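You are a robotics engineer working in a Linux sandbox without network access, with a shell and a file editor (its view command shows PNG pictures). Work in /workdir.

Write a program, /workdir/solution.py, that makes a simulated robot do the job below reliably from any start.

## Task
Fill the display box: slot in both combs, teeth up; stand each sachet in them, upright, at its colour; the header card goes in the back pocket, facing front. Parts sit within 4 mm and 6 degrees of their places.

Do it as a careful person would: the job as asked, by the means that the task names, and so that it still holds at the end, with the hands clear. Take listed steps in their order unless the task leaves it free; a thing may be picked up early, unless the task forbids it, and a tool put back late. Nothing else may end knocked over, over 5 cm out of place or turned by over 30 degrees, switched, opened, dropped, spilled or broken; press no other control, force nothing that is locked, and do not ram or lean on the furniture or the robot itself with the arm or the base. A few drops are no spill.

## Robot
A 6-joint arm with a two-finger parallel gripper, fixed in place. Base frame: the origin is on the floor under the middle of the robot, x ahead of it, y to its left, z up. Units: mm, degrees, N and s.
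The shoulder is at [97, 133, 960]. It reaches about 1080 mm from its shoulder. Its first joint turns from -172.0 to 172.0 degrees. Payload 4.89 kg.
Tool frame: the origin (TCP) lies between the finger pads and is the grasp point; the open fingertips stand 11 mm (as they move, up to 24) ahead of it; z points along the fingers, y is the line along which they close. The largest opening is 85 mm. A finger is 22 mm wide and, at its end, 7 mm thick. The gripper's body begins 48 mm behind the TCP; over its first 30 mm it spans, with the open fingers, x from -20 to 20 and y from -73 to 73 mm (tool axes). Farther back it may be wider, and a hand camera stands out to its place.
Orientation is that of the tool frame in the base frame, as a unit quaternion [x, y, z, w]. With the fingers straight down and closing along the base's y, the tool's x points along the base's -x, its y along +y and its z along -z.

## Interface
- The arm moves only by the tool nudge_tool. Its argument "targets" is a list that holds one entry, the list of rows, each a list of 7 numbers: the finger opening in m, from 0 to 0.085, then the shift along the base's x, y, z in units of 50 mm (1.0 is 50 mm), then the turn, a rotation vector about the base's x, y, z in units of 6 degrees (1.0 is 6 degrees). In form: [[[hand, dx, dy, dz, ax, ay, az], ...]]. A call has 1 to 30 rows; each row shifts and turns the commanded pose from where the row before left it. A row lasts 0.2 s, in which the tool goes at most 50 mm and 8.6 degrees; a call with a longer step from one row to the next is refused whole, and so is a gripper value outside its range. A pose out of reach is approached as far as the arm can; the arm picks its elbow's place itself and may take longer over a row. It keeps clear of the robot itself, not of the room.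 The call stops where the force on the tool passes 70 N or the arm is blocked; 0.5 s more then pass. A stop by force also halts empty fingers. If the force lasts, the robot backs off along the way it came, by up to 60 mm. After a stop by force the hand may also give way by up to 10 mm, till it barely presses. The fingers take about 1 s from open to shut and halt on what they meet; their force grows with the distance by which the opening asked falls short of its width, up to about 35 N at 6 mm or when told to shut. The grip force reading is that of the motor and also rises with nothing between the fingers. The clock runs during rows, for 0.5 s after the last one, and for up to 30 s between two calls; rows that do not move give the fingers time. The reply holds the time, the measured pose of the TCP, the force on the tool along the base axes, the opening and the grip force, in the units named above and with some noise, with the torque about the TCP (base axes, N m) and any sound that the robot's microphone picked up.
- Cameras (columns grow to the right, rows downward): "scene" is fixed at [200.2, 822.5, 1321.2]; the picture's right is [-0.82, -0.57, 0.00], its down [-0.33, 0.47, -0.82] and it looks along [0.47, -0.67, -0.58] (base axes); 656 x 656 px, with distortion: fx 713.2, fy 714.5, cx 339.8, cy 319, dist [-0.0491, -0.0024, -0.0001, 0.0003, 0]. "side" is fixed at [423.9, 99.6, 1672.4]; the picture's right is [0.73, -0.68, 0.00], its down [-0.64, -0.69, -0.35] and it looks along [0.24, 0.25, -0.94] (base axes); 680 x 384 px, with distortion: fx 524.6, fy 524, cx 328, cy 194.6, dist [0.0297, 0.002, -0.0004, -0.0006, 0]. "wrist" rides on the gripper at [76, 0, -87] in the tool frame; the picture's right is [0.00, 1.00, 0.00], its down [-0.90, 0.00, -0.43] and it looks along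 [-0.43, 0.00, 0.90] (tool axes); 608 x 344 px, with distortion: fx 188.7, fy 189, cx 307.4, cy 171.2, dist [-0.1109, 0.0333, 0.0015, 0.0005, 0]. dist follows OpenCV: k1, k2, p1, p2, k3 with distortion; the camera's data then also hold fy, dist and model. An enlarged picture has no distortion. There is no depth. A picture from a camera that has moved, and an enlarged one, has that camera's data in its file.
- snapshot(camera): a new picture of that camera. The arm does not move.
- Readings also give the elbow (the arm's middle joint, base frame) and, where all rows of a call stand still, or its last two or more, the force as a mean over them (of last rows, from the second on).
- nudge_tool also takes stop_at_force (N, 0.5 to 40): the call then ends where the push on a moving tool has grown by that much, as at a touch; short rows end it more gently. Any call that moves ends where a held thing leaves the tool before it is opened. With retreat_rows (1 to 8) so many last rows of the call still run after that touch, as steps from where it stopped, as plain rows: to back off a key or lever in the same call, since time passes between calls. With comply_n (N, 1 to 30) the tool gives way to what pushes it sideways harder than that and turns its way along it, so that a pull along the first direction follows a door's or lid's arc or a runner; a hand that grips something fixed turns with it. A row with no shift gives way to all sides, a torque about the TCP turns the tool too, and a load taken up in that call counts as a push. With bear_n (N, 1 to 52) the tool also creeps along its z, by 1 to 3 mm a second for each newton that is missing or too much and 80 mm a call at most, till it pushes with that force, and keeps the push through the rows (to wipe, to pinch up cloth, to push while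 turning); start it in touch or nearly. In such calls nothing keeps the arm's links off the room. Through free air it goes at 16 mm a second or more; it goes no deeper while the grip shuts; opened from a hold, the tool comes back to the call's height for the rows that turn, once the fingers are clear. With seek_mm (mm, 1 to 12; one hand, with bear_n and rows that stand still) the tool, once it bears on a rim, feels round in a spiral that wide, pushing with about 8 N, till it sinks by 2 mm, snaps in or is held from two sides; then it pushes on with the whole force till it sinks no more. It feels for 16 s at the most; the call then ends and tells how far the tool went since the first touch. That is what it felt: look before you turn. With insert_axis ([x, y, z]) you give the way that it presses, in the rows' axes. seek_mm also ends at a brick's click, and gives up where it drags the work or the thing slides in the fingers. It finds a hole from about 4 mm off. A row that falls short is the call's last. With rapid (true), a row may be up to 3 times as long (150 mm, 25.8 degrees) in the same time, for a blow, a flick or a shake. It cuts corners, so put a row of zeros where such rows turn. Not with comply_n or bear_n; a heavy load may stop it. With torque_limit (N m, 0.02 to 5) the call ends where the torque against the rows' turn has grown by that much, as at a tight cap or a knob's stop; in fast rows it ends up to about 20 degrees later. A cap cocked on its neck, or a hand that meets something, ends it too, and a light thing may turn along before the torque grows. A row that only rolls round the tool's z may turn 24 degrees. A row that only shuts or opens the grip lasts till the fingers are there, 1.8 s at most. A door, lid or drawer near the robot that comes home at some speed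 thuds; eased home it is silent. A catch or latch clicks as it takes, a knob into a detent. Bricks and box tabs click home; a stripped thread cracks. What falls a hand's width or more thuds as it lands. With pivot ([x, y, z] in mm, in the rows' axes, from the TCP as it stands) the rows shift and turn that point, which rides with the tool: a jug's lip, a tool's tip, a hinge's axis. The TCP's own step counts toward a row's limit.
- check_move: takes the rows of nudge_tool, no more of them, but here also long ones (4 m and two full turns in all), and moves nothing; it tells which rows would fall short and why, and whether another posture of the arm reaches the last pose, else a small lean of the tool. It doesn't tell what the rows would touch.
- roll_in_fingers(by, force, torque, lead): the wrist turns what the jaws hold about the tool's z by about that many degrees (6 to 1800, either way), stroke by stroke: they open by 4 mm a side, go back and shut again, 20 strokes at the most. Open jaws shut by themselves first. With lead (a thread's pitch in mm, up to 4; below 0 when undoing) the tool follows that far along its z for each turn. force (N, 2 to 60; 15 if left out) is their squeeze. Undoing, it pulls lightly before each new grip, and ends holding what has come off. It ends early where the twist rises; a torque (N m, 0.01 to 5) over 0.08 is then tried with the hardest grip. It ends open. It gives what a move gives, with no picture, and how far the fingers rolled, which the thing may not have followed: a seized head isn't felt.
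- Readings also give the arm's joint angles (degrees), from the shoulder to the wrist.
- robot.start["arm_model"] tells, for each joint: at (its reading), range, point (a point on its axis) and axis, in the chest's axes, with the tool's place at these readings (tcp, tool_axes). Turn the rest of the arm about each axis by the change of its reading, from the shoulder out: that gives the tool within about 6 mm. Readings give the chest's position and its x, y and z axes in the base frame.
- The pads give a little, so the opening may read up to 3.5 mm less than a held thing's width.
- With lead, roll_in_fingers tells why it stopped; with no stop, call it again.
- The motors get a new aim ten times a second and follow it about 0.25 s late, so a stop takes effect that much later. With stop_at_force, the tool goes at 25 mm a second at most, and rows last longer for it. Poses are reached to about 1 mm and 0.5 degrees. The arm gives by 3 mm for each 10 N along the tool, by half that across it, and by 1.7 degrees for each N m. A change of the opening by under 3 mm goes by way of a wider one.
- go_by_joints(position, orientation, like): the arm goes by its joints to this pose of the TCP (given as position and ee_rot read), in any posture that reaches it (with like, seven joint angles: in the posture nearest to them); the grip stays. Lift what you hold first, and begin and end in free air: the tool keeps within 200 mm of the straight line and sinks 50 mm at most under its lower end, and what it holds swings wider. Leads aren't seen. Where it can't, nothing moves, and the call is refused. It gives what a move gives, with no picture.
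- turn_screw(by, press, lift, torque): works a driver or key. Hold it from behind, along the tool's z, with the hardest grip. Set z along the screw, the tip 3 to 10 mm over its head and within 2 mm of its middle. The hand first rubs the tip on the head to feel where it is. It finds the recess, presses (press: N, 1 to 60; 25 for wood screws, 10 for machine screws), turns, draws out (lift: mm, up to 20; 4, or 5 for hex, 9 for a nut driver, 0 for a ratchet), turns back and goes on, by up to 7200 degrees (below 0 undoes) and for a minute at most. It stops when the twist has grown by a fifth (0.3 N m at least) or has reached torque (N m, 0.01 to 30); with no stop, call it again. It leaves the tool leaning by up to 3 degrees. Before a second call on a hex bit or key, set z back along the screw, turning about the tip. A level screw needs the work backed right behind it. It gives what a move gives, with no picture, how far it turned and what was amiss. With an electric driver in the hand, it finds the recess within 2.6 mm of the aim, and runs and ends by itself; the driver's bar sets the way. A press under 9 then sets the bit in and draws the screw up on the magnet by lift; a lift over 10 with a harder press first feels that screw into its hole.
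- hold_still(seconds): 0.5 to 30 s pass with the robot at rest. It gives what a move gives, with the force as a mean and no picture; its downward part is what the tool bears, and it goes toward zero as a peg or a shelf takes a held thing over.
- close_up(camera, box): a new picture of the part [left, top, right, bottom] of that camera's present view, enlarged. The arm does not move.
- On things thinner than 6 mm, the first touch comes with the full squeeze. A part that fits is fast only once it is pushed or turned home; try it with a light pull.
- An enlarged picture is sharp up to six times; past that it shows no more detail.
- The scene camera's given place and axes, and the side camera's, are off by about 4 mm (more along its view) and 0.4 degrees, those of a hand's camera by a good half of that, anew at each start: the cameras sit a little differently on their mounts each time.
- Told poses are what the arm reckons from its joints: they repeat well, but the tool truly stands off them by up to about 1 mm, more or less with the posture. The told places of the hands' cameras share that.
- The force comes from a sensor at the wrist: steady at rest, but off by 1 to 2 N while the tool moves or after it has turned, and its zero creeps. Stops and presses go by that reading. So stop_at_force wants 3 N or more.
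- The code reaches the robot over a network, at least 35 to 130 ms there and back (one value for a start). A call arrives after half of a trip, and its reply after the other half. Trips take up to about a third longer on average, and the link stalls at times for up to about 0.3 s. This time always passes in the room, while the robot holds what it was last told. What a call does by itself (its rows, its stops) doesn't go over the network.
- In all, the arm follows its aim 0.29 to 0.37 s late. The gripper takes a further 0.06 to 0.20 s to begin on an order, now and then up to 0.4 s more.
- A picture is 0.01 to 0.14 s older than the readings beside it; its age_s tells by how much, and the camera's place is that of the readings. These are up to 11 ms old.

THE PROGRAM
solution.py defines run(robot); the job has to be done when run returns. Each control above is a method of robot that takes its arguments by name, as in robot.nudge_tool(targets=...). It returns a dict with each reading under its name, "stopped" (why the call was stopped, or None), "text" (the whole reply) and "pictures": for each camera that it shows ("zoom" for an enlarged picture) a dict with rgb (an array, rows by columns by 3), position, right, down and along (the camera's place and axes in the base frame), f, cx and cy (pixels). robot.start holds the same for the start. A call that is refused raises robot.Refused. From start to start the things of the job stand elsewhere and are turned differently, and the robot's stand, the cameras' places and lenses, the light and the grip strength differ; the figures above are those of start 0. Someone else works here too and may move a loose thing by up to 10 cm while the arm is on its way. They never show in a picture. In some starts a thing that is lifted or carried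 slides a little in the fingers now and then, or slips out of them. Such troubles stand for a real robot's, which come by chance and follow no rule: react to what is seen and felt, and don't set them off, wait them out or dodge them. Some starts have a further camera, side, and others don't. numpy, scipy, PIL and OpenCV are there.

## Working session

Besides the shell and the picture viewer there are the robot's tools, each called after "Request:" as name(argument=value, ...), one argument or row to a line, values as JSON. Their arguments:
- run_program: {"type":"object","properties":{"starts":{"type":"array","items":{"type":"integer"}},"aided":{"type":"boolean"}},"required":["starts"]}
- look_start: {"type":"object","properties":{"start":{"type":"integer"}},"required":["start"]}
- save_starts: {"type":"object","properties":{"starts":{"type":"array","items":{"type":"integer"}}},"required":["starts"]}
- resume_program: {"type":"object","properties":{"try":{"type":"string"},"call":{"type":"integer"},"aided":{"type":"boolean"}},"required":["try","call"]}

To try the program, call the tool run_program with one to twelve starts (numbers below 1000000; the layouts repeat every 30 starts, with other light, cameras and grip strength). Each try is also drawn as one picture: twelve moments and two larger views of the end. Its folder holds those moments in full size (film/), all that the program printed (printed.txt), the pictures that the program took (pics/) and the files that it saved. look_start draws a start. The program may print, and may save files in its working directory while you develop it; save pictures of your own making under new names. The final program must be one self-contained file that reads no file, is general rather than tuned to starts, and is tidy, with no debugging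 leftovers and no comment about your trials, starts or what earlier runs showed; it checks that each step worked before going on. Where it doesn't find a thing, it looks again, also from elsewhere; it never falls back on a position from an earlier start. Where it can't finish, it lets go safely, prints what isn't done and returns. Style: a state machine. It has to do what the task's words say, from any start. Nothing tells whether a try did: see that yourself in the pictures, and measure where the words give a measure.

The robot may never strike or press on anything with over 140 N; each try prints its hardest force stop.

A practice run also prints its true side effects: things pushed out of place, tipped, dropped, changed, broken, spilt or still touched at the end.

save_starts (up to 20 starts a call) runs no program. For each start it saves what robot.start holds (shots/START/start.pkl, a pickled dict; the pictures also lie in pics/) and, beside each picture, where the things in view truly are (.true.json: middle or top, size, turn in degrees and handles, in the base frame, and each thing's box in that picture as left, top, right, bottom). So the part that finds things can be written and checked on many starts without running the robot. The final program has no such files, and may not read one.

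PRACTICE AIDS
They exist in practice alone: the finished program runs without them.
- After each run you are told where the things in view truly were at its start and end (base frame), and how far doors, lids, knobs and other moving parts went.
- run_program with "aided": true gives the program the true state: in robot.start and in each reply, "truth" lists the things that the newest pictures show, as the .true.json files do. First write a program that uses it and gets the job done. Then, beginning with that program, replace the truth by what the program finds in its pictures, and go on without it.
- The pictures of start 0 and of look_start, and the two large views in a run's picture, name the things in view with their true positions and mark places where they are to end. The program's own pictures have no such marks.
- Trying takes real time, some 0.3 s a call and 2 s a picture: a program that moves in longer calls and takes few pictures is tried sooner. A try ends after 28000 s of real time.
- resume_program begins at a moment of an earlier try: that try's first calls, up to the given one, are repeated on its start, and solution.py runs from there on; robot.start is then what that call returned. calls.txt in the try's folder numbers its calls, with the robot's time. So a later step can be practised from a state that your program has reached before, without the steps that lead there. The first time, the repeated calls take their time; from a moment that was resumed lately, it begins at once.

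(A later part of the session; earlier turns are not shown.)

```bash
cd /workdir/dev && cat p7_job.py monitor.py devlib.py rep.py
```

```text
# ---------------------------------------------------------------- the job

TABLE_HEIGHTS = np.arange(660.0, 781.0, 20.0)
SURVEY_SPOTS = ((-260, -60), (-140, -210), (140, -210), (260, -90),
                (-380, -170), (-200, 20), (0, -120), (360, -190))
MAX_ATTEMPTS, MAX_MISHAPS = 5, 25
TOUCH_FORCE, MAX_SLIDE = 4.0, 18.0
SEARCH_OFFSETS = (0.0, 0.0, 0.8, -0.8, 1.6, -1.6)


class Job:
    """The state machine. Each state is a method that returns the next state."""

    def __init__(self, robot):
        self.robot, self.arm = robot, Arm(robot)
        self.box, self.parts, self.places = None, [], []
        self.filled, self.attempts = {}, Counter()
        self.place = self.part = self.origin = None
        self.turn = self.jams = self.mishaps = 0
        self.views = []

    def run(self):
        state = self.find_box
        while state:
            try:
                state = state()
            except (Mishap, self.robot.Refused) as mishap:
                print(f"{state.__name__}: {mishap}")
                self.mishaps += 1
                state = self.recover if self.mishaps <= MAX_MISHAPS else self.report

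    # -- what is known

    @property
    def bodies(self):
        return [self.box, *self.parts] if self.box else []

    @property
    def holding(self):
        return self.part is not None and self.part.holder is self.arm

    @property
    def kind(self):
        return KINDS[self.part.shape]

    @property
    def target(self):
        return self.box.pose @ self.place.local @ pose(rz=self.turn)

    @property
    def front(self):
        """The box's frame, turned if need be so that y points away from the robot."""
        away = self.box.pose[:2, 1] @ (self.box.pose[:2, 3] - SHOULDER[:2]) > 0
        return self.box.pose @ pose(rz=0 if away else 180)

    def missing(self):
        """How many parts of each shape and colour have not been found."""
        wanted = Counter((place.shape, place.colour) for place in self.places)
        return wanted - Counter((part.shape, part.colour) for part in self.parts)

    # -- moves and looks that several states use

    def travel(self, goal):
        if goal is None:
            raise Mishap("a pose is out of reach")
        points = [WRIST_SKIN, hand_shape(self.arm.opening).skin(12.0)]
        if self.holding:
            points.append(transform(self.part.local, self.part.shape.skin(8.0)))
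        obstacles = [body for body in self.bodies if body.holder is not self.arm]
        self.arm.move(*route(self.arm.pose, goal, np.concatenate(points), obstacles), rest=1)

    def look_down(self, point, yaw, height, shown):
        """A picture of the points shown, from over a point of the table."""
        self.travel(leaned(pose(*point, rz=yaw) @ pose(30, 0, height) @ DOWN, point, 45))
        return self.arm.look(shown)

    def look_around(self, point, yaw, height, span):
        return self.look_down(point, yaw, height, point + grid((-span, span), (-span, span), (0, 100)))

    def look_beside(self, part, tool, side):
        """A picture of a standing part from just over the grasp, a little to one side of its plane."""
        step = side * KINDS[part.shape].side_step * part.pose[:3, 1]
        self.travel(leaned(shifted(tool, step + 60 * Z), tool[:3, 3] - 60 * Z, 25))
        return self.arm.look(part.corners())

    def follow_box(self, view):
        """Refit the box; if it is not where it was, search the view for it."""
        if measure(self.box, [view], self.bodies):
            return True
        believed = self.box.pose
        yaws = heading(believed) + np.arange(-60, 61, 3)
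        for _, matrix in candidates(pattern_of(self.box), [view], believed[:3, 3], 160, yaws, 3.0, 4):
            self.box.pose = matrix
            if measure(self.box, [view], self.bodies, 14.0):
                return True
        self.box.pose = believed
        return False

    def check_grip(self):
        if abs(self.arm.width - self.kind.width) > 2.0:
            raise Mishap(f"the {self.part.name} is not between the fingers")

    # -- states

    def find_box(self):
        """Look closely wherever the fixed cameras show stripes, then all round."""
        fixed = [View(picture) for name, picture in self.robot.start["pictures"].items() if name != "wrist"]
        height = np.median(TABLE_HEIGHTS)
        spots = [box.pose[:3, 3] for box in box_candidates(fixed, SHOULDER + 400 * X, 750, [height], 8.0, 2)[:3]]
        spots += [pose(*SHOULDER[:2], height, rz=turn)[:3] @ (700, 0, 0, 1) for turn in (0, 35, -35, 70, -70)]
        for spot in spots:
            view = self.look_around(spot, bearing(spot), 320, 400)
            for candidate in box_candidates([view], spot, 330, TABLE_HEIGHTS, 4.0)[:2]:
                self.box = face_box(candidate, [view])
                if self.box:
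                    self.views = [view]
                    return self.calibrate_camera
        return self.report

    def calibrate_camera(self):
        """See the box from three sides to learn how the hand camera really sits."""
        for height in (200, 230):
            for turn in (180, 90, 0):
                self.views.append(self.look_down(self.box.pose[:3, 3], heading(self.front) + turn, height,
                                                 self.box.corners()))
                self.follow_box(self.views[-1])
            box = face_box(self.box, self.views[-3:])
            if box and calibrate(box, self.views[-4:], []):
                self.box, self.places = box, places_in(box)
                return self.survey
        raise Mishap("the pictures of the box do not agree")

    def survey(self):
        """Look round the box from ever more spots until every part is found."""
        views, self.views = self.views, []
        self.parts = [part for part in self.parts if part.holder is self.box]
        self.arm.set_fingers(85.0)
        for count, spot in enumerate(SURVEY_SPOTS, 1):
            views.append(self.look_around(transform(self.front, (*spot, 0)), heading(self.front) + 90, 280, 330))
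            if count >= 4 and count % 2 == 0:
                centre = transform(self.front, (0, -60, RACK_FLOOR))
                for (shape, colour), wanted in self.missing().items():
                    self.parts += find_standing(shape, colour, wanted, views, centre, 480, self.bodies)
                if not self.missing():
                    break
        return self.choose

    def choose(self):
        """Take up the first empty place, with the nearest part that suits it."""
        for place in self.places:
            if place in self.filled or self.attempts[place] >= MAX_ATTEMPTS:
                continue
            if place.shape is SACHET and any(other.shape is COMB and other not in self.filled for other in self.places):
                continue
            free = [part for part in self.parts if place.suits(part) and part not in self.filled.values()]
            if free:
                self.place = place
                self.part = min(free, key=lambda part: norm(part.pose[:3, 3] - self.box.pose[:3, 3]))
                self.attempts[place] += 1
                return self.approach
        return self.inspect

    def approach(self):
        """Plan the grip, and measure the part from close by."""
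        plan = choose_grip(self.part, self.box.pose @ self.place.local, self.bodies)
        if plan is None:
            raise Mishap(f"no grip on the {self.part.name} reaches its place")
        self.grip, self.turn = plan
        self.arm.opening = self.kind.opening
        grasp = upright(self.part) @ self.grip
        nearer = np.sign(self.part.pose[:3, 1] @ (SHOULDER - self.part.pose[:3, 3]))
        for side in (nearer, -nearer):
            if measure(self.part, [self.look_beside(self.part, grasp, side)], self.bodies):
                return self.grasp
        raise Mishap(f"the {self.part.name} is not where it was")

    def grasp(self):
        self.origin = upright(self.part)
        tools = picking(self.origin, self.grip, self.kind)
        if tools is None:
            return self.approach
        grasp, lifted = tools
        over = shifted(grasp, 42 * grasp[:3, :3] @ self.grip[2, :3])
        self.travel(over)
        self.arm.settle(over, (0, 0, 0))
        if self.arm.move(grasp, step=10, touch=6.0):
            raise Mishap(f"the fingers met something at the {self.part.name}")
        self.arm.settle(grasp, (0, 0, 0), 0.5)
        self.arm.set_fingers(0.0)
        self.check_grip()
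        self.part.holder, self.part.local, self.jams = self.arm, inverse(self.grip), 0
        self.arm.move(shifted(self.arm.pose, 30 * Z), step=10)
        self.arm.move(lifted, step=25)
        self.check_grip()
        return self.carry

    def way_in(self):
        tools = placing(self.target, inverse(self.part.local), self.kind)
        if tools is None:
            raise Mishap(f"the place of the {self.place.name} is out of reach")
        return tools

    def carry(self):
        """Bring the part high over its place, and go after the box if that has moved."""
        for _ in range(3):
            high = self.way_in()[0]
            self.travel(high)
            self.check_grip()
            if not self.follow_box(self.arm.look(self.box.corners())):
                break
            if norm(self.way_in()[0][:3, 3] - high[:3, 3]) < 10:
                return self.insert
        wide = self.look_around(self.box.pose[:3, 3], tilt_and_yaw(self.arm.pose)[2], 300, 300)
        raise Mishap("the box has moved" if self.follow_box(wide) else "the box is not to be seen")

    def insert(self):
        """Line the part up over its slot and lower it until it touches."""
        if self.arm.move(self.way_in()[1], step=10, touch=TOUCH_FORCE, rest=1):
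            raise Mishap(f"the {self.part.name} met something over the box")
        if self.part.shape is not SACHET or self.jams:
            view = self.arm.look(self.box.corners())
            if not measure(self.box, [view], self.bodies):
                raise Mishap("the box is not where it was")
            if self.part.shape is COMB:
                self.measure_held_comb()
        _, hover, deep = self.way_in()
        offset = SEARCH_OFFSETS[self.jams] * self.target[:3, 1 if self.part.shape is CARD else 0]
        hover, deep = shifted(hover, offset), shifted(deep, offset)
        self.arm.settle(hover, self.part.local[:3, 3])
        self.arm.move(shifted(deep, -3 * Z), step=5, touch=TOUCH_FORCE)
        self.check_grip()
        travel = self.kind.mouth - transform(inverse(self.box.pose), (deep @ self.part.local)[:3, 3])[2]
        if self.arm.pose[2, 3] - deep[2, 3] < min(MAX_SLIDE, 0.7 * travel):
            return self.release
        print(f"the {self.part.name} caught on the way in")
        self.arm.move(hover, step=10)
        self.jams += 1
        return self.insert if self.jams < len(SEARCH_OFFSETS) else self.put_back

    def measure_held_comb(self):
        believed = self.part.local
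        view = self.arm.look(self.part.corners())
        searches = [(3, 1, 9, 0, 9 if self.jams else 1, 0)]
        if fit_edges(self.part, [view], [], searches, (3, 0.7, 5, 0.1, 4, 0.3)) < 0.5:
            self.part.local = believed

    def let_go(self, holder):
        """Open the fingers a little and draw them off the part."""
        self.arm.set_fingers(self.kind.width + 8.0)
        up = self.part.pose[:3, 2]
        self.part.attach(holder)
        self.arm.move(shifted(self.arm.pose, 45 * up), step=15)

    def release(self):
        self.let_go(self.box)
        self.part.pose = self.target
        return self.check

    def check(self):
        """See that the part sits in its place."""
        tool = self.part.pose @ self.grip
        nearer = np.sign(self.part.pose[:3, 1] @ self.box.pose[:3, :3] @ (1, -1, 0))
        for side in (nearer, -nearer):
            view = self.look_beside(self.part, tool, side)
            self.follow_box(view)
            if self.sits(self.part, self.place, [view]):
                self.filled[self.place] = self.part
                return self.choose
        raise Mishap(f"the {self.place.name} does not sit right")

    def sits(self, part, place, views):
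        if not measure(part, views, self.bodies):
            return False
        shift, angle = misplacement(part, self.box.pose @ place.local)
        return norm(shift) < 4.0 and angle < 6.0

    def put_back(self):
        """Stand the part where it was taken from."""
        tools = picking(self.origin, inverse(self.part.local), self.kind)
        self.travel(tools and tools[1])
        self.arm.move(tools[0], step=8, touch=TOUCH_FORCE)
        self.let_go(None)
        return self.choose

    def recover(self):
        """Get clear; then go on with the part in the hand, or look afresh."""
        if self.holding and abs(self.arm.width - self.kind.width) > 2.0:
            self.parts.remove(self.part)
            self.part = None
        if self.box is None or not self.places:
            self.box = None
            return self.find_box
        rise = max(0.0, self.box.pose[2, 3] + 200 - self.arm.pose[2, 3])
        clear = leaned(shifted(self.arm.pose, rise * Z), self.arm.pose[:3, 3] - 80 * Z, 15)
        if clear is not None:
            self.arm.move(clear, step=15)
        if not self.holding:
            return self.survey
        self.attempts[self.place] += 1
        return self.carry if self.attempts[self.place] <= MAX_ATTEMPTS else self.put_back

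    def inspect(self):
        """Look the whole box over once more."""
        self.arm.opening = 85.0
        views = [self.look_down(transform(self.front, (x, -30, 0)), heading(self.front) + 90, 240, self.box.corners() + 40 * Z)
                 for x in (-70, 70)]
        self.follow_box(views[-1])
        for place, part in list(self.filled.items()):
            if not self.sits(part, place, views):
                del self.filled[place]
        return self.report

    def report(self):
        undone = [place.name for place in self.places if place not in self.filled]
        if undone or not self.places:
            print("Not done:", ", ".join(undone) or "the box was not found")
        else:
            print("The display box is filled.")


def run(robot):
    Job(robot).run()


# ================================================================ development monitor
import pickle as _pk, time as _time, traceback as _tb
_LOG = open("log.txt", "w"); _SHOTS = []; _TRUTH = [None]; _STATE = ["start"]
np.set_printoptions(precision=1, suppress=True, linewidth=200)
def _log(*a): print(*a, file=_LOG, flush=True)
_print = print
def print(*a, **k):
    _print(*a, **k)
    if "file" not in k: _log("PRINT", *a)
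_NAMES = {"comb": "card comb", "green sachet": "mint sachet", "yellow sachet": "chamomile sachet", "red sachet": "hibiscus sachet"}
def _true(body):
    c = transform(body.pose, body.shape.size * (0, 0, .5))
    T = [t for t in (_TRUTH[0] or []) if t["name"] == _NAMES.get(body.name, body.name) and "yaw" in t]
    if not T: return ""
    t = min(T, key=lambda t: norm(t["centre"] - c))
    return "err %s yaw %.1f tilt %s/%.1f" % ((c - t["centre"]) @ pose(rz=heading(body.pose))[:3, :3], wrapped(heading(body.pose) - t["yaw"], 180 if body.shape in (COMB, SACHET) else 360), t["tilt"], lean_of(body.pose))
class _Robot:
    def __init__(s, r): s.r = r; s.start = r.start; s.Refused = r.Refused; s.n = 0; s.last = r.start; _TRUTH[0] = r.start.get("truth"); s.seen = {}
    def __getattr__(s, name):
        def call(**k):
            out = getattr(s.r, name)(**k); s.n += 1
            if out.get("truth"): _TRUTH[0] = out["truth"]
            if name == "nudge_tool":
                s.last = out; rows = np.array(k["targets"][0])
                extra = [l for l in out["text"].split("\n") if l.split(":")[0] not in ("time_s", "position", "ee_rot", "contact_force", "torque", "gripper_width", "finger_force", "joint angles", "elbow", "chest position", "chest axes", "joints allow a turn about the tool's z of", "mean force")]
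                _log("    #%d t%.0f n%d d%s -> %s F%s T%s w%.1f q7 %.0f %s" % (s.n, out["time_s"], len(rows), rows[:, 1:4].sum(0) * 50, out["position"], out["contact_force"], out["torque"], out["gripper_width"], out["joint angles"][-1], " | ".join(e[:110] for e in extra)))
            if out.get("pictures"):
                for cam, pic in out["pictures"].items():
                    pic = dict(pic); pic["jpg"] = cv2.imencode(".jpg", pic.pop("rgb"), [cv2.IMWRITE_JPEG_QUALITY, 96, cv2.IMWRITE_JPEG_SAMPLING_FACTOR, cv2.IMWRITE_JPEG_SAMPLING_FACTOR_444])[1]
                    _SHOTS.append(dict(tag=_STATE[0], cam=k.get("camera"), pic=pic, p=s.last["position"], q=s.last["ee_rot"], w=s.last["gripper_width"], t=s.last["time_s"], truth=out.get("truth"), call=s.n, mount=_JOB[0].arm.mount.copy(),
                                       bodies=[(b.name, b.colour, b.pose.copy(), "arm" if b.holder is _JOB[0].arm else "box" if b.holder else None) for b in _JOB[0].bodies]))
                    _log("    #%d shot %d f %.0f" % (s.n, len(_SHOTS) - 1, pic["f"]))
            return out
        return call
_JOB = [None]
_fit = fit_edges
def fit_edges(body, views, others, searches, spread):
    p0 = body.pose.copy(); a = _fit(body, views, others, searches, spread)
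    _log("  fit %s v%d agree %.2f colour %.2f moved %s %s" % (body.name, len(views), a, colour_match(body, views, others), twist(inverse(p0) @ body.pose), _true(body)))
    return a
_choose = choose_grip
def choose_grip(*a):
    r = _choose(*a); _log("  grip", r and (r[0][:3, 3], Rotation.from_matrix((r[0] @ DOWN)[:3, :3]).as_euler("ZYX", degrees=True), r[1])); return r
def _wrap(name):
    f = getattr(Job, name)
    def g(self):
        _STATE[0] = name + (" " + self.part.name if self.part else "")
        _log("STATE", _STATE[0], "|", self.place and self.place.name, "cpu %.0f" % _time.process_time())
        r = f(self)
        if name == "calibrate_camera": _log("  mount", np.round(self.arm.mount, 2).tolist())
        return r
    g.__name__ = name; setattr(Job, name, g)
for _n in "STATES".split(): _wrap(_n)
def run(robot):
    _JOB[0] = Job(_Robot(robot))
    try: _JOB[0].run()
    except Exception: _log(_tb.format_exc()); _print(_tb.format_exc()[-600:])
    finally: _pk.dump(dict(shots=_SHOTS), open("shots.pkl", "wb"))
import pickle, glob, sys, time, os
D=os.path.dirname(os.path.abspath(__file__))
for f in sorted(glob.glob(D+'/p[0-9]_*.py')): exec(compile(open(f).read(), f, 'exec'))
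np.set_printoptions(precision=2, suppress=True, linewidth=170)
def tile(ims, n):
    h=max(i.shape[0] for i in ims)+4; w=max(i.shape[1] for i in ims)+4
    o=np.zeros(((len(ims)+n-1)//n*h,n*w,3),np.uint8)
    for k,i in enumerate(ims): o[k//n*h:k//n*h+i.shape[0],k%n*w:k%n*w+i.shape[1]]=i
    return o
def save(ims, n, name='a'): cv2.imwrite('/workdir/pics/%s.jpg'%name, tile(ims,n), [cv2.IMWRITE_JPEG_QUALITY,90])
def tool_of(s):
    T=pose(*s['p']); T[:3,:3]=Rotation.from_quat(s['q']).as_matrix(); return T
def view_of(s, mount):
    if s.get('cam','wrist')!='wrist': return View(s['pic'])
    return View(s['pic'], mount, Body('hand', hand_shape(s.get('w',85)), tool_of(s)))
def draw(view, bodies, others=(), sc=1.5, text='', gamma=0.7):
    im=(255*(view.rgb[...,::-1]/255)**gamma).astype(np.uint8); im=cv2.resize(im,None,fx=sc,fy=sc,interpolation=cv2.INTER_CUBIC)
    for t in [t for b in bodies for t in traces_of(b,[view],[*bodies,*others])]:
        o,s=t.nearest_edges(1.5)
        for p,oo,ss in zip(t.pixels,o,s):
            cv2.circle(im,tuple(np.round(((p+0.5)*sc-0.5)*8).astype(int)),8,(255,255,0) if abs(oo)<1 and ss>0.35 else (255,0,255),-1,cv2.LINE_AA,3)
    cv2.putText(im,text,(5,18),0,0.55,(0,255,255),1,cv2.LINE_AA)
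    return im
def bodies_of(truth):
    out=[]
    for t in truth:
        n=t['name']
        if 'yaw' not in t: continue
        sh={'display box':BOX,'card comb':COMB,'header card':CARD}.get(n); yaw=t['yaw']; col=None
        if n.endswith(' sachet'): sh=SACHET; col={'mint':'green','chamomile':'yellow','hibiscus':'red'}[n.split()[0]]
        if sh is None: continue
        z=720 if n.endswith(('rack','box')) else t['centre'][2]-sh.size[2]/2
        out.append(Body(n,sh,pose(*t['centre'][:2],z,0,0,yaw),col))
    return out
import sys,re,glob
for run in sorted(glob.glob('/workdir/runs/%s_start*'%sys.argv[1]),key=lambda r:int(r.split('start')[1])):
    L=open(run+'/log.txt').read().split('\n')
    t=[l for l in L if l.startswith('    #') and ' t' in l[:14]][-1].split()[1]
    print(run[14:],t,[l for l in L if l.startswith('STATE')][-1].split('cpu')[1],[l.strip() for l in L if 'mount' in l][:1])
    st=''
    for i,l in enumerate(L):
        if l.startswith('STATE'): st=l[6:].split('cpu')[0]
        if l.startswith(('PRINT','Traceback','TRUE')) and 'is filled' not in l: print('   ',i+1,st,'::',l[:170])
```

```bash
cd /workdir/dev && python3 rep.py 011 | cut -c1-200 | uniq -f2 -c | head -90; ls ../runs/011_start0
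```

```text
      1 011_start0 t442  19 ['mount [1.13, 1.23, 0.49, 0.26, 0.12, 0.04]']
      5     432 insert header card | header card  :: PRINT insert: the box is not where it was
      1     507 report header card | header card  :: PRINT Not done: yellow sachet in slot 6, header card
      1 011_start5 t765  27 ['mount [0.69, 2.51, 1.94, 0.09, -0.05, -0.09]']
     30     454 insert header card | header card  :: PRINT the header card caught on the way in
      1     861 report header card | header card  :: PRINT Not done: back comb, front comb, header card
      1 011_start13 t533  24 ['mount [-1.97, -0.3, 0.92, -0.07, -0.08, -0.1]']
      5     401 insert red sachet | red sachet in slot 9  :: PRINT insert: the red sachet met something over the box
      1     455 approach header card | header card  :: PRINT approach: the header card is not where it was
      1     502 carry header card | header card  :: PRINT carry: the box has moved
      2     518 insert header card | header card  :: PRINT the header card caught on the way in
      1     566 report header card | header card  :: PRINT Not done: red sachet in slot 9, header card
      1 011_start16 t554  22 ['mount [-0.49, 0.11, 0.77, -0.02, 0.21, 0.12]']
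      3     439 insert header card | header card  :: PRINT the header card caught on the way in
      1     467 insert header card | header card  :: PRINT insert: the box is not where it was
      3     480 insert header card | header card  :: PRINT the header card caught on the way in
      1     527 grasp header card | header card  :: PRINT grasp: the header card is not between the fingers
      1     530 recover header card | header card  :: PRINT recover: stopped in row 3: the held thing left the tool; the commanded pose is now the measured one
      1     601 report header card | header card  :: PRINT Not done: back comb, front comb, yellow sachet in slot 6
calls.txt
film
film.png
log.txt
pics
printed.txt
shots.pkl
solution.py
```

```bash
cd /workdir/runs/011_start0 && n=$(grep -n "STATE approach header" log.txt | head -1 | cut -d: -f1); sed -n "$n,+45p" log.txt | cut -c1-220; tail -28 log.txt | cut -c1-200
```

```text
STATE approach header card | header card cpu 17
  grip (array([  0.,   0., 131.]), array([180.,  -0.,   0.]), 0)
    #242 t387 n14 d[-264.7  275.2   41.2] -> [548.4, 539.7, 911.1] F[1.4, 4.1, 2.5] T[-0.62, 0.15, -0.03] w29.9 q7 -83 
    #243 shot 45 f 318
  fit header card v1 agree 0.99 colour 0.35 moved [-0.8 -2.8 -0.3  0.3 -0.1 -0.1] err [-0.2 -0.4 -4.8] yaw -0.0 tilt 2/0.3
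STATE grasp header card | header card cpu 17
    #244 t388 n4 d[ 49.9  30.2 -19.4] -> [598.6, 570.0, 891.9] F[1.0, 4.9, 2.7] T[-0.74, 0.07, 0.0] w29.9 q7 -83 
    #245 t391 n5 d[ -0.3  -0.1 -42.2] -> [598.8, 570.1, 849.9] F[-0.3, 0.1, 0.3] T[-0.01, -0.05, -0.01] w29.9 q7 -83 
    #246 t392 n2 d[-0.5 -0.2 -0.2] -> [598.0, 569.4, 849.7] F[-0.2, 0.2, 0.0] T[-0.03, -0.04, -0.01] w29.9 q7 -83 
    #247 t393 n2 d[0.3 0.5 0. ] -> [598.2, 570.8, 849.8] F[-0.2, -0.3, -0.5] T[0.05, -0.04, -0.01] w29.9 q7 -83 
    #248 t394 n2 d[ 0.1 -0.9 -0.1] -> [598.0, 569.6, 849.8] F[0.0, -0.2, -0.2] T[0.03, 0.0, -0.01] w29.9 q7 -83 
    #249 t396 n3 d[0. 0. 0.] -> [598.0, 569.6, 849.8] F[0.1, -0.1, 0.0] T[0.01, 0.02, -0.01] w2.7 q7 -83 
    #250 t398 n4 d[ 0.  0. 30.] -> [598.2, 569.3, 879.3] F[0.0, -0.2, -0.6] T[0.02, 0.0, -0.02] w2.7 q7 -83 
    #251 t399 n1 d[ 0.1  0.6 14.4] -> [598.8, 570.0, 893.5] F[0.5, 0.1, -0.3] T[-0.02, 0.07, -0.03] w2.7 q7 -83 
STATE carry header card | header card cpu 17
    #252 t401 n9 d[ 168.2 -166.6   72.1] -> [766.5, 402.7, 966.1] F[0.1, 1.4, 0.3] T[-0.22, 0.0, 0.0] w2.7 q7 -115 
    #253 shot 46 f 353
  fit display box v1 agree 0.86 colour 0.40 moved [-0.3 -1.1  0.6 -0.  -0.   0.2] err [ 0.  -0.1 -2.3] yaw -0.3 tilt 0/0.0
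STATE insert header card | header card cpu 17
    #254 t404 n6 d[ -0.6   0.3 -47.9] -> [766.6, 403.5, 918.7] F[0.2, -0.1, 0.2] T[0.02, 0.02, 0.0] w2.7 q7 -115 
    #255 shot 47 f 310
  fit display box v1 agree 0.92 colour 0.00 moved [-0.3 -0.1  0.1 -0.   0.  -0.1] err [-0.3 -0.1 -2.2] yaw -0.3 tilt 0/0.0
PRINT insert: the box is not where it was
STATE recover header card | header card cpu 17
    #256 t406 n1 d[0. 0. 0.] -> [766.6, 403.5, 918.8] F[-0.2, -0.3, 0.5] T[0.04, -0.04, 0.0] w2.7 q7 -115 
STATE carry header card | header card cpu 17
    #257 t407 n4 d[-0.7 -0.5 47.4] -> [765.4, 402.9, 965.8] F[-0.2, -0.1, -0.3] T[0.03, -0.03, 0.01] w2.7 q7 -115 
    #258 shot 48 f 352
  fit display box v1 agree 0.85 colour 0.38 moved [-0.2  0.1  0.1 -0.   0.  -0.1] err [-0.2  0.  -2.1] yaw -0.3 tilt 0/0.0
STATE insert header card | header card cpu 17
    #259 t410 n6 d[  0.4   0.3 -47.4] -> [766.0, 403.5, 918.1] F[0.3, -0.2, 0.8] T[0.02, 0.03, 0.01] w2.7 q7 -115 
    #260 shot 49 f 310
  fit display box v1 agree 0.91 colour 0.00 moved [ 0.3 -0.1  0.1 -0.   0.  -0.1] err [ 0.1 -0.  -2.1] yaw -0.4 tilt 0/0.0
PRINT insert: the box is not where it was
STATE recover header card | header card cpu 17
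    #261 t412 n1 d[0. 0. 0.] -> [766.0, 403.5, 918.3] F[0.4, -0.6, 0.6] T[0.06, 0.05, 0.01] w2.7 q7 -115 
STATE carry header card | header card cpu 17
    #262 t413 n4 d[-0.2 -0.3 48.1] -> [765.4, 402.9, 965.9] F[0.4, -0.3, -0.2] T[0.05, 0.06, -0.01] w2.7 q7 -115 
    #263 shot 50 f 351
  fit display box v1 agree 0.87 colour 0.34 moved [ 0.  0.  0.  0.  0. -0.] err [-0.2  0.  -2.1] yaw -0.4 tilt 0/0.0
STATE insert header card | header card cpu 18
    #264 t416 n6 d[  0.5   0.3 -47.5] -> [766.2, 403.5, 918.5] F[-0.2, 0.3, 0.4] T[-0.04, -0.03, 0.0] w2.7 q7 -115 
    #265 shot 51 f 310
  fit display box v1 agree 0.90 colour 0.00 moved [-0.2  0.2 -0.  -0.   0.  -0. ] err [-0.4  0.2 -2.2] yaw -0.4 tilt 0/0.0
PRINT insert: the box is not where it was
STATE recover header card | header card cpu 18
    #277 t432 n11 d[-167.1  167.   -24.7] -> [599.1, 569.9, 893.9] F[-0.5, -1.2, 0.4] T[0.18, -0.05, 0.01] w2.7 q7 -83 
    #278 t434 n6 d[ -0.8  -0.  -44.2] -> [599.5, 569.7, 871.8] F[0.2, 0.3, 0.9] T[-0.04, -0.02, 0.02] w2.7 q7 -83 stopped in row 5: the force on the tool changed by as much as was asked; the commanded
    #279 t435 n3 d[0. 0. 0.] -> [599.5, 569.7, 871.8] F[0.0, 0.2, -0.2] T[-0.02, 0.0, 0.01] w10.9 q7 -83 
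    #280 t437 n4 d[-0.2 -0.1 45. ] -> [598.5, 569.5, 916.1] F[0.1, -0.2, -0.9] T[0.03, 0.01, 0.0] w10.9 q7 -83 
STATE choose header card | header card cpu 18
STATE inspect header card | header card cpu 18
    #281 t440 n14 d[  74.5 -161.4   41.1] -> [673.5, 408.0, 957.8] F[-1.4, -4.4, -2.7] T[0.68, -0.12, 0.02] w84.7 q7 -22 
    #282 shot 56 f 451
    #283 t442 n6 d[ 99.6 -97.8  -0.6] -> [773.3, 309.9, 956.6] F[-1.3, -4.2, -3.2] T[0.64, -0.11, 0.02] w84.7 q7 -32 
    #284 shot 57 f 452
  fit display box v1 agree 0.81 colour 0.11 moved [ 0.1  0.3 -0.8  0.  -0.  -0.1] err [ 0.   0.4 -3.1] yaw -0.5 tilt 0/0.0
  fit display box v1 agree 0.37 colour 0.57 moved [ 6.5 13.7 -1.6 -0.   0.  -3.9] err [-20.1  31.1  -3.9] yaw -1.3 tilt 0/0.0
  fit display box v1 agree 0.45 colour 0.62 moved [-0.6  5.4 -1.2 -0.   0.   5.8] err [ 0.2 31.  -3.4] yaw -0.5 tilt 0/0.0
  fit display box v1 agree 0.37 colour 0.06 moved [-14.2   7.4  -0.6   0.    0.   -0.8] err [-67.4  30.5  -2.9] yaw -1.2 tilt 0/0.0
  fit display box v1 agree 0.81 colour 0.11 moved [-2.   6.7 -0.8  0.   0.  -0.1] err [ 0.   0.4 -3.1] yaw -0.5 tilt 0/0.0
  fit comb v2 agree 0.80 colour 0.75 moved [-0.4  0.4  0.6  0.2  0.   0.1] err [-0.6  0.4 -1.9] yaw -0.2 tilt 0/0.3
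  fit comb v2 agree 0.70 colour 0.50 moved [-0.1  0.5  0.1  0.2 -0.   0.1] err [-0.1  0.5 -2.5] yaw -0.2 tilt 0/0.2
  fit green sachet v2 agree 0.73 colour 1.00 moved [ 0.7  1.9 -1.3  0.5 -0.1 -0.7] err [-0.1  0.2 -3.3] yaw -1.4 tilt 3/2.5
  fit green sachet v2 agree 0.70 colour 1.00 moved [ 0.2 -1.1  1.2 -0.6  0.   0.3] err [-0.7 -2.3 -0.7] yaw -0.6 tilt 3/3.2
  fit green sachet v2 agree 0.70 colour 0.92 moved [ 0.5 -0.2  0.1  0.1 -0.  -0.6] err [ 0.1 -1.1 -2. ] yaw -1.3 tilt 0/0.2
  fit yellow sachet v2 agree 0.75 colour 0.92 moved [ 0.5 -0.9 -0.5 -1.  -0.   0.1] err [-0.3 -2.2 -2.9] yaw -0.7 tilt 0/1.9
  fit yellow sachet v2 agree 0.70 colour 0.91 moved [ 0.3 -0.3 -1.  -0.8  0.  -0. ] err [-0.7 -1.1 -3.5] yaw -0.6 tilt 0/1.8
  fit yellow sachet v2 agree 0.49 colour 0.29 moved [ 0.1 -0.3 -0.1 -0.2  0.  -3.1] err [-0.3 -4.2 -2.6] yaw -3.8 tilt 5/0.8
  fit red sachet v2 agree 0.63 colour 0.87 moved [-0.1 -0.3  0.5 -3.   0.   1. ] err [-0.2  0.1 -2. ] yaw 0.5 tilt 5/3.2
  fit red sachet v2 agree 0.64 colour 1.00 moved [-0.4  1.7  0.2 -1.8  0.   1.1] err [-1.6  0.3 -2.2] yaw 0.4 tilt 3/2.1
  fit red sachet v2 agree 0.77 colour 1.00 moved [-0.2  2.  -0.8  1.3 -0.   0.2] err [-1.3  0.4 -3.3] yaw -0.3 tilt 0/1.0
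STATE report header card | header card cpu 19
PRINT Not done: yellow sachet in slot 6, header card
```

```bash
cd /workdir/runs/011_start16 && n=$(grep -n "STATE approach header" log.txt | head -1 | cut -d: -f1); sed -n "$n,+52p" log.txt | cut -c1-200; echo ...; sed -n "515,560p" log.txt | cut -c1-200
```

```text
STATE approach header card | header card cpu 17
  grip (array([  0.,   0., 131.]), array([180.,  -0.,   0.]), 0)
    #243 t384 n15 d[-85.1  28.2  40.3] -> [586.5, 560.0, 915.0] F[-0.4, 0.7, -0.7] T[-0.09, -0.06, 0.01] w30.0 q7 -102 
    #244 shot 45 f 318
  fit header card v1 agree 0.95 colour 0.71 moved [-4.1  1.5 -0.2  0.3 -0.1  0.6] err [-4.7  1.5 -0.6] yaw -0.2 tilt 2/0.6
STATE grasp header card | header card cpu 17
    #245 t386 n4 d[ 37.6  49.8 -19.1] -> [624.3, 609.2, 895.9] F[-1.1, 1.1, -0.2] T[-0.16, -0.14, 0.01] w30.0 q7 -102 
    #246 t387 n2 d[-0.2  0.6  0. ] -> [623.7, 610.2, 895.8] F[-0.9, 1.0, -0.3] T[-0.14, -0.11, 0.01] w30.0 q7 -102 
    #247 t388 n2 d[ 0.4 -0.4  0.1] -> [624.7, 609.9, 896.0] F[-0.9, 1.2, -1.2] T[-0.16, -0.12, 0.01] w30.0 q7 -102 
    #248 t389 n2 d[-0.6 -0.1 -0.1] -> [623.8, 609.5, 895.7] F[-0.4, 0.9, -0.9] T[-0.13, -0.04, 0.0] w30.0 q7 -102 
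    #249 t391 n2 d[0.3 0.3 0.2] -> [624.5, 609.9, 896.0] F[-0.2, 0.9, -0.9] T[-0.13, -0.02, 0.01] w30.0 q7 -102 
    #250 t393 n5 d[ -0.4  -0.1 -42.1] -> [623.9, 609.8, 854.2] F[-0.8, -0.4, 0.8] T[0.04, -0.11, 0.01] w30.0 q7 -102 
    #251 t395 n3 d[0. 0. 0.] -> [623.9, 609.8, 854.2] F[-1.3, -0.6, 0.4] T[0.04, -0.15, 0.0] w2.7 q7 -102 
    #252 t397 n4 d[ 0.  0. 30.] -> [623.6, 609.9, 884.1] F[-0.5, 0.0, -0.1] T[0.0, -0.07, -0.01] w2.7 q7 -102 
    #253 t398 n1 d[ 0.5 -0.1 13.8] -> [624.5, 610.6, 898.0] F[-0.8, 0.0, 0.3] T[0.0, -0.1, -0.01] w2.7 q7 -102 
STATE carry header card | header card cpu 18
    #254 t404 n28 d[ 124.2 -202.8   71.2] -> [749.3, 407.2, 969.2] F[2.3, -2.6, 1.6] T[0.38, 0.28, -0.03] w2.7 q7 53 
    #255 shot 46 f 351
  fit display box v1 agree 0.90 colour 0.88 moved [ 0.2 -0.1  0.1 -0.  -0.   0.1] err [ 0.1 -0.2  0.8] yaw 0.2 tilt 0/0.0
STATE insert header card | header card cpu 18
    #256 t407 n6 d[ -0.6   0.7 -47.9] -> [749.1, 408.0, 921.2] F[0.1, -0.4, -0.5] T[0.04, 0.0, 0.0] w2.7 q7 53 
    #257 shot 47 f 310
  fit display box v1 agree 0.89 colour 0.48 moved [-0.2  0.1  0.1  0.  -0.  -0.1] err [-0.1 -0.1  0.9] yaw 0.1 tilt 0/0.0
    #258 t408 n2 d[-0.4 -0.2  0.2] -> [747.9, 407.6, 921.2] F[-0.2, -0.1, -0.3] T[0.01, -0.03, 0.0] w2.7 q7 53 
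    #259 t410 n2 d[0.1 0.7 0.2] -> [748.8, 408.3, 920.9] F[-0.4, -0.4, -0.2] T[0.05, -0.05, -0.01] w2.7 q7 53 
    #260 t411 n2 d[-0.8 -0.   0.5] -> [747.4, 408.6, 922.1] F[0.0, -0.3, -0.4] T[0.05, -0.01, -0.01] w2.7 q7 53 
    #261 t412 n2 d[ 0.6 -0.3 -0.7] -> [748.0, 407.9, 921.0] F[0.1, -0.3, -0.4] T[0.06, 0.01, -0.01] w2.7 q7 53 
    #262 t414 n14 d[  0.7  -0.1 -68.6] -> [748.4, 408.3, 895.2] F[0.0, 0.1, 1.0] T[0.07, 0.03, -0.02] w2.7 q7 53 stopped in row 8: the force on the tool changed by as much as was asked; the commanded 
PRINT the header card caught on the way in
    #263 t415 n3 d[ 0.3 -0.5 26.2] -> [748.9, 407.3, 921.7] F[0.6, 0.2, -0.8] T[-0.03, 0.09, 0.0] w2.7 q7 53 
STATE insert header card | header card cpu 18
    #264 t416 n2 d[-0.2  0.5 -0.3] -> [748.9, 407.3, 921.7] F[-0.5, -0.1, 0.2] T[0.01, -0.07, 0.01] w2.7 q7 53 
    #265 shot 48 f 310
  fit display box v1 agree 0.86 colour 0.54 moved [-0.1  0.3 -0.   0.  -0.  -0. ] err [-0.2  0.2  0.8] yaw 0.1 tilt 0/0.0
    #266 t418 n2 d[-0.4 -0.3 -0.4] -> [748.7, 407.4, 920.3] F[-0.7, 0.2, 0.8] T[-0.03, -0.09, 0.01] w2.7 q7 53 
    #267 t419 n2 d[-0.2 -0.4  1. ] -> [748.8, 407.4, 921.4] F[-0.8, 0.5, 0.6] T[-0.07, -0.12, 0.0] w2.7 q7 53 
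    #268 t420 n2 d[-0.3 -0.4 -0.1] -> [747.9, 406.9, 921.5] F[-0.8, 0.1, 0.4] T[-0.02, -0.11, 0.0] w2.7 q7 53 
    #269 t421 n2 d[ 0.6  0.1 -0.2] -> [748.9, 407.2, 921.2] F[-0.8, 0.4, 0.7] T[-0.06, -0.11, 0.0] w2.7 q7 53 
    #270 t423 n14 d[ -0.3   0.3 -68.9] -> [748.7, 407.2, 894.9] F[-0.3, 0.0, 0.8] T[0.02, 0.01, 0.01] w2.7 q7 53 stopped in row 8: the force on the tool changed by as much as was asked; the commanded 
PRINT the header card caught on the way in
    #271 t425 n3 d[-0.1  0.3 26.4] -> [748.8, 407.1, 921.3] F[0.1, 0.7, -0.4] T[-0.1, 0.03, -0.01] w2.7 q7 53 
STATE insert header card | header card cpu 18
    #272 t426 n2 d[-0.2  0.4  0. ] -> [748.1, 408.0, 921.1] F[0.4, -0.5, 0.3] T[0.07, 0.04, 0.0] w2.7 q7 53 
    #273 shot 49 f 310
  fit display box v1 agree 0.85 colour 0.36 moved [ 0.4 -0.6  0.2  0.  -0.   0. ] err [ 0.2 -0.4  1. ] yaw 0.2 tilt 0/0.0
    #274 t427 n2 d[ 0.1 -0.5  0.4] -> [748.7, 406.8, 921.1] F[0.0, -0.4, -0.4] T[0.06, 0.0, 0.0] w2.7 q7 53 
    #275 t428 n2 d[-0.6  0.2  0.4] -> [748.3, 407.8, 922.2] F[0.4, -0.7, 0.2] T[0.1, 0.04, 0.0] w2.7 q7 53 
    #276 t429 n2 d[-0.2 -0.8 -0.7] -> [748.0, 406.6, 921.3] F[0.1, -0.5, 0.1] T[0.07, 0.02, 0.01] w2.7 q7 53 
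    #277 t431 n2 d[0.1 0.4 0.2] -> [748.0, 406.6, 921.2] F[0.3, -0.7, 0.0] T[0.09, 0.04, 0.01] w2.7 q7 53 
    #278 t433 n14 d[  0.2   0.9 -68.7] -> [747.9, 407.2, 894.8] F[0.1, 0.4, 0.8] T[-0.03, 0.11, 0.0] w2.7 q7 53 stopped in row 8: the force on the tool changed by as much as was asked; the commanded p
PRINT the header card caught on the way in
    #279 t434 n3 d[ 0.3  0.3 26.7] -> [748.4, 407.5, 921.3] F[0.2, -0.1, -0.4] T[0.01, 0.03, -0.02] w2.7 q7 53 
STATE insert header card | header card cpu 18
...
STATE grasp header card | header card cpu 19
    #311 t478 n4 d[-34.  -47.6 -19.6] -> [628.5, 605.5, 922.8] F[0.3, -0.3, -0.5] T[0.04, 0.04, 0.01] w30.0 q7 -101 
    #312 t479 n2 d[-0.4 -0.1 -0.1] -> [628.5, 605.7, 922.6] F[0.5, 0.1, -0.9] T[-0.02, 0.08, 0.0] w30.0 q7 -101 
    #313 t480 n2 d[-0.4 -0.3  0.1] -> [627.6, 605.2, 922.5] F[0.4, 0.0, -0.9] T[-0.01, 0.05, 0.0] w30.0 q7 -101 
    #314 t481 n2 d[0.5 0.2 0.2] -> [627.6, 605.2, 922.4] F[0.0, 0.1, -1.0] T[0.0, 0.02, 0.0] w30.0 q7 -101 
    #315 t482 n2 d[0.5 0.2 0.3] -> [628.5, 605.7, 923.5] F[0.2, 0.3, -0.8] T[-0.04, 0.04, 0.0] w30.0 q7 -101 
    #316 t485 n5 d[ -0.4  -0.3 -42.8] -> [629.2, 605.0, 880.4] F[-0.4, 0.4, 0.4] T[-0.05, -0.05, 0.0] w30.0 q7 -101 
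    #317 t486 n2 d[-1.1  0.4  0.3] -> [627.4, 605.3, 880.5] F[-0.3, 0.4, 0.6] T[-0.05, -0.05, 0.0] w30.0 q7 -101 
    #318 t487 n2 d[0.7 0.1 0.2] -> [627.4, 605.3, 880.4] F[-0.3, 0.3, 0.6] T[-0.02, -0.06, 0.0] w30.0 q7 -101 
    #319 t488 n2 d[0.7 0.1 0.3] -> [628.5, 605.9, 880.5] F[-0.4, 0.4, 0.0] T[-0.06, -0.07, -0.01] w30.0 q7 -101 
    #320 t489 n2 d[-0.4 -0.5  0.2] -> [628.5, 605.7, 881.5] F[-0.2, 0.3, 0.1] T[-0.03, -0.03, -0.02] w30.0 q7 -101 
    #321 t492 n3 d[0. 0. 0.] -> [628.6, 604.8, 882.9] F[-0.1, 0.1, 3.4] T[-0.04, -0.04, -0.01] w0.0 q7 -101 
PRINT grasp: the header card is not between the fingers
STATE recover header card | header card cpu 19
    #322 t493 n3 d[ 0.   0.  37.8] -> [628.2, 604.6, 891.3] F[-0.5, -0.1, 0.4] T[0.03, -0.06, 0.0] w0.0 q7 -101 stopped in row 3: the held thing left the tool; the commanded pose is now the measured o
PRINT recover: stopped in row 3: the held thing left the tool; the commanded pose is now the measured one
STATE recover header card | header card cpu 19
    #323 t494 n2 d[ 0.   0.  29.4] -> [628.3, 604.6, 920.8] F[-0.1, -0.1, 0.1] T[0.03, -0.03, -0.02] w0.0 q7 -101 
STATE survey header card | header card cpu 19
    #324 t496 n3 d[0. 0. 0.] -> [628.4, 604.6, 920.6] F[-0.2, -0.1, 0.0] T[0.02, -0.03, -0.02] w84.6 q7 -101 
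    #325 t500 n16 d[-84.3 -33.   80.1] -> [544.3, 570.9, 1000.2] F[1.0, -0.5, 0.7] T[0.1, 0.14, -0.01] w84.6 q7 -19 
    #326 shot 57 f 175
    #327 t502 n7 d[  22.8 -190.     0.5] -> [567.2, 380.7, 1001.5] F[0.8, -0.7, 0.6] T[0.11, 0.11, -0.02] w84.6 q7 -34 
    #328 shot 58 f 175
    #329 t505 n9 d[ 238.  -147.2   -0.8] -> [805.5, 233.6, 1000.6] F[0.9, -1.0, 0.5] T[0.15, 0.12, -0.02] w84.6 q7 -51 
    #330 shot 59 f 175
    #331 t507 n6 d[122.4  27.    0.1] -> [927.3, 260.5, 1000.2] F[1.4, -0.9, 1.1] T[0.13, 0.21, 0.01] w84.6 q7 -50 
    #332 shot 60 f 175
  fit header card v4 agree 0.84 colour 0.72 moved [-2.8 -0.7  1.3 -1.3  0.1 -2.9] err [0.2 3.  2.4] yaw 178.1 tilt 2/1.3
STATE choose header card | header card cpu 20
STATE approach header card | header card cpu 20
  grip (array([  0.,   0., 131.]), array([180.,  -0.,   0.]), 0)
    #333 t512 n16 d[-341.6  298.6  -84.6] -> [585.6, 559.5, 915.4] F[0.0, -0.1, 0.2] T[0.03, -0.01, -0.01] w30.4 q7 -101 
    #334 shot 61 f 315
  fit header card v1 agree 0.98 colour 0.44 moved [-0.1 -1.1 -0.2 -0.6 -0.1  1.6] err [-0.4 -3.4  2.2] yaw -0.3 tilt 2/0.8
STATE grasp header card | header card cpu 21
    #335 t514 n4 d[ 39.5  43.7 -16.7] -> [624.8, 603.8, 899.5] F[-0.4, -0.3, 0.5] T[0.05, -0.07, 0.0] w30.4 q7 -102 
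    #336 t515 n2 d[ 0.3 -0.6 -0.8] -> [625.3, 602.7, 898.3] F[-0.5, 0.0, 0.9] T[0.01, -0.08, 0.0] w30.4 q7 -102 
    #337 t516 n2 d[-0.2  0.5  0.4] -> [625.3, 602.7, 898.4] F[-0.4, 0.0, 0.2] T[0.01, -0.07, -0.01] w30.4 q7 -102 
    #338 t518 n2 d[-0.2  0.5  0.3] -> [624.7, 603.3, 899.2] F[-0.4, -0.4, 0.6] T[0.05, -0.06, -0.01] w30.4 q7 -102 
    #339 t519 n2 d[ 0.4 -0.1 -0.5] -> [625.3, 603.9, 898.7] F[-0.6, -0.5, 0.3] T[0.08, -0.09, -0.01] w30.4 q7 -102 
    #340 t521 n5 d[ -0.2  -0.7 -42. ] -> [625.3, 603.1, 856.7] F[0.4, 0.3, 0.0] T[-0.03, 0.06, 0.02] w30.4 q7 -102 
    #341 t523 n3 d[0. 0. 0.] -> [625.4, 603.1, 856.7] F[0.2, 1.0, 0.2] T[-0.1, -0.02, 0.01] w2.7 q7 -102 
    #342 t525 n4 d[ 0.  0. 30.] -> [625.1, 602.8, 886.5] F[0.4, 0.3, 0.0] T[-0.05, 0.05, -0.01] w2.7 q7 -102 
    #343 t526 n1 d[-0.   0.4 14.2] -> [625.1, 602.8, 900.6] F[0.1, 0.0, -0.2] T[-0.01, 0.01, 0.0] w2.7 q7 -102 
STATE carry header card | header card cpu 21
```

```bash
cd /workdir/runs/011_start5 && n=$(grep -n "STATE approach header" log.txt | head -1 | cut -d: -f1); sed -n "$n,+62p" log.txt | cut -c1-200
```

```text
STATE approach header card | header card cpu 17
  grip (array([-28.,   0., 131.]), array([180.,  45.,   0.]), 0)
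    #260 t396 n19 d[-305.6  240.2   40.9] -> [653.5, 562.6, 912.2] F[1.5, -3.2, 4.1] T[0.68, 0.43, 0.17] w30.0 q7 -103 
    #261 shot 46 f 314
  fit header card v1 agree 0.93 colour 0.78 moved [-1.3 -1.7 -0.2 -0.1  0.   1.5] err [-3.  -0.9 -2.6] yaw 0.3 tilt 2/0.2
STATE grasp header card | header card cpu 18
    #262 t398 n4 d[ 32.3  48.9 -18.3] -> [686.4, 611.6, 893.8] F[1.0, -3.1, 4.7] T[0.68, 0.43, 0.2] w30.0 q7 -103 
    #263 t399 n2 d[-0.6 -0.1  0.1] -> [685.5, 611.5, 893.5] F[1.6, -2.9, 4.5] T[0.65, 0.48, 0.16] w30.0 q7 -104 
    #264 t401 n5 d[  0.3  -0.  -41.6] -> [685.8, 611.7, 852.8] F[0.0, 0.4, 0.0] T[-0.04, 0.0, -0.04] w30.0 q7 -104 
    #265 t403 n3 d[0. 0. 0.] -> [686.9, 611.8, 851.7] F[-0.6, 0.1, 0.4] T[-0.04, 0.01, 0.0] w2.7 q7 -104 
    #266 t404 n4 d[ 0.  0. 30.] -> [686.1, 611.5, 882.2] F[0.3, 0.0, -0.8] T[-0.03, -0.02, -0.03] w2.7 q7 -104 
    #267 t405 n1 d[-0.3 -0.  13.7] -> [686.1, 611.7, 895.6] F[0.2, -0.1, -0.5] T[-0.03, 0.0, -0.03] w2.7 q7 -104 
STATE carry header card | header card cpu 18
    #268 t408 n10 d[ 195.4 -141.3   70. ] -> [881.3, 469.8, 965.3] F[0.1, 0.5, 0.2] T[-0.04, 0.05, -0.05] w2.7 q7 -109 
    #269 shot 47 f 355
  fit display box v1 agree 0.95 colour 1.00 moved [ 2.3 -1.1 -0.   0.   0.  -0.1] err [ 1.8 -1.  -2.1] yaw 0.4 tilt 0/0.0
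STATE insert header card | header card cpu 18
    #270 t411 n6 d[  3.5   0.6 -47.4] -> [884.4, 470.5, 918.5] F[-0.3, -0.5, -0.2] T[0.05, -0.04, 0.06] w2.7 q7 -109 
    #271 shot 48 f 312
  fit display box v1 agree 0.86 colour 0.97 moved [-0.3  0.   0.1  0.  -0.   0. ] err [ 1.5 -1.  -2. ] yaw 0.5 tilt 0/0.0
    #272 t412 n2 d[-0.4 -0.7 -0.5] -> [884.5, 470.3, 917.5] F[0.2, -0.3, -0.3] T[0.02, -0.01, 0.01] w2.7 q7 -109 
    #273 t413 n2 d[-0.5 -0.5  0.5] -> [883.7, 469.3, 918.3] F[0.2, -0.6, -0.4] T[0.05, 0.01, 0.01] w2.7 q7 -109 
    #274 t414 n2 d[ 0.6  0.7 -0.3] -> [884.6, 470.2, 918.1] F[-0.2, -0.2, -0.4] T[0.01, -0.04, 0.02] w2.7 q7 -109 
    #275 t415 n2 d[-0.6 -0.4 -0.1] -> [883.6, 469.9, 918.0] F[-0.3, -0.7, -0.4] T[0.06, -0.06, 0.06] w2.7 q7 -109 
    #276 t418 n10 d[  2.5   2.3 -47.8] -> [885.8, 470.8, 892.2] F[0.5, -0.1, 0.7] T[0.06, 0.02, 0.0] w2.7 q7 -109 stopped in row 8: the force on the tool changed by as much as was asked; the commanded
PRINT the header card caught on the way in
    #277 t419 n3 d[-1.3 -0.2 25.8] -> [884.7, 470.3, 917.2] F[0.0, -0.5, -0.7] T[0.01, -0.03, 0.04] w2.7 q7 -109 
STATE insert header card | header card cpu 18
    #278 t420 n2 d[-0.2  0.3  0.8] -> [884.4, 471.1, 918.6] F[0.3, 0.0, 0.0] T[0.0, 0.04, -0.02] w2.7 q7 -109 
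    #279 shot 49 f 312
  fit display box v1 agree 0.79 colour 0.91 moved [ 0.9  0.1  0.2  0.  -0.   0.1] err [ 2.4 -0.9 -1.8] yaw 0.5 tilt 0/0.0
    #280 t421 n2 d[ 0.6 -1.6 -0.4] -> [884.7, 469.1, 918.6] F[0.2, -0.1, 0.5] T[0.05, 0.07, -0.01] w2.7 q7 -109 
    #281 t422 n2 d[ 0.   0.5 -0.5] -> [884.7, 469.2, 917.3] F[0.4, 0.0, 0.8] T[0.06, 0.11, -0.01] w2.7 q7 -109 
    #282 t423 n2 d[0.  0.4 0.8] -> [884.6, 470.2, 918.4] F[0.0, 0.2, 0.6] T[0.03, 0.07, -0.02] w2.7 q7 -109 
    #283 t424 n2 d[ 0.1 -0.6 -0.3] -> [884.8, 469.1, 918.4] F[-0.2, 0.2, 0.7] T[0.05, 0.05, 0.0] w2.7 q7 -109 
    #284 t426 n10 d[  2.    2.6 -48.1] -> [885.4, 471.3, 892.0] F[-0.1, 0.0, 0.8] T[0.0, -0.04, 0.0] w2.7 q7 -109 stopped in row 8: the force on the tool changed by as much as was asked; the commanded
PRINT the header card caught on the way in
    #285 t428 n3 d[-0.2 -1.2 26.2] -> [885.7, 470.3, 917.8] F[0.2, 0.1, -0.7] T[-0.04, -0.02, -0.04] w2.7 q7 -109 
STATE insert header card | header card cpu 18
    #286 t429 n2 d[-0.5 -0.2  0.4] -> [884.6, 469.9, 918.3] F[-0.1, 0.1, 0.7] T[0.04, 0.07, 0.0] w2.7 q7 -109 
    #287 shot 50 f 312
  fit display box v1 agree 0.79 colour 0.96 moved [-0.4  0.1  0.1  0.  -0.  -0. ] err [ 2.  -0.8 -1.7] yaw 0.5 tilt 0/0.0
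    #288 t430 n2 d[0.7 0.5 0. ] -> [885.7, 470.0, 918.4] F[0.3, 0.0, 0.4] T[0.03, 0.09, -0.01] w2.7 q7 -109 
    #289 t431 n2 d[-0.3  0.6 -0.1] -> [885.3, 471.0, 918.4] F[0.1, -0.1, 0.5] T[0.05, 0.07, 0.01] w2.7 q7 -109 
    #290 t432 n2 d[ 0.2 -0.4 -0.1] -> [885.3, 471.0, 918.5] F[0.0, -0.3, 0.6] T[0.07, 0.08, 0.03] w2.7 q7 -109 
    #291 t433 n2 d[ 0.1 -0.4 -0.2] -> [885.9, 470.1, 918.6] F[0.2, 0.0, 0.3] T[0.04, 0.06, 0.0] w2.7 q7 -109 
    #292 t435 n10 d[  1.2   2.5 -48.1] -> [886.3, 472.2, 891.6] F[0.0, -0.1, 1.1] T[0.03, 0.02, 0.0] w2.7 q7 -109 stopped in row 8: the force on the tool changed by as much as was asked; the commanded
PRINT the header card caught on the way in
    #293 t437 n3 d[-0.8 -1.2 26.7] -> [885.4, 470.9, 917.5] F[0.2, -0.1, -0.7] T[-0.03, -0.02, -0.02] w2.7 q7 -109 
STATE insert header card | header card cpu 18
    #294 t438 n2 d[-0.4 -0.5  0.8] -> [885.3, 470.2, 919.5] F[-0.2, 0.0, -0.2] T[0.01, -0.02, 0.03] w2.7 q7 -109 
    #295 shot 51 f 313
  fit display box v1 agree 0.78 colour 0.95 moved [ 0.5 -0.2  0.1  0.  -0.   0.1] err [ 1.8 -1.6 -1.6] yaw 0.6 tilt 0/0.0
    #296 t439 n2 d[-0.7 -0.8 -1.1] -> [884.4, 468.8, 918.0] F[-0.1, 0.3, 0.5] T[0.02, 0.05, -0.02] w2.7 q7 -109 
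    #297 t440 n2 d[-0.3  0.7  0.3] -> [884.2, 469.9, 918.0] F[0.0, 0.2, 0.4] T[0.03, 0.05, 0.0] w2.7 q7 -109 
    #298 t441 n2 d[-0.1 -0.4  0.3] -> [884.0, 469.5, 919.1] F[-0.2, 0.0, 0.3] T[0.02, 0.02, 0.02] w2.7 q7 -109 
    #299 t443 n10 d[  2.2   1.5 -48.6] -> [885.0, 470.9, 892.4] F[0.2, -0.4, 0.5] T[0.03, 0.03, 0.01] w2.7 q7 -109 stopped in row 7: the force on the tool changed by as much as was asked; the commande
PRINT the header card caught on the way in
    #300 t444 n3 d[-0.4 -1.5 26. ] -> [885.0, 469.3, 918.2] F[0.3, 0.4, -0.9] T[-0.07, -0.03, -0.06] w2.7 q7 -109 
STATE insert header card | header card cpu 18
    #301 t446 n2 d[0.2 0.7 0.2] -> [884.5, 470.1, 918.3] F[-0.4, -0.5, 0.3] T[0.07, 0.0, 0.07] w2.7 q7 -109 
    #302 shot 52 f 312
  fit display box v1 agree 0.93 colour 0.94 moved [-1.   0.9  0.9 -0.  -0.   0.2] err [ 0.8 -0.8 -0.7] yaw 0.8 tilt 0/0.0
```

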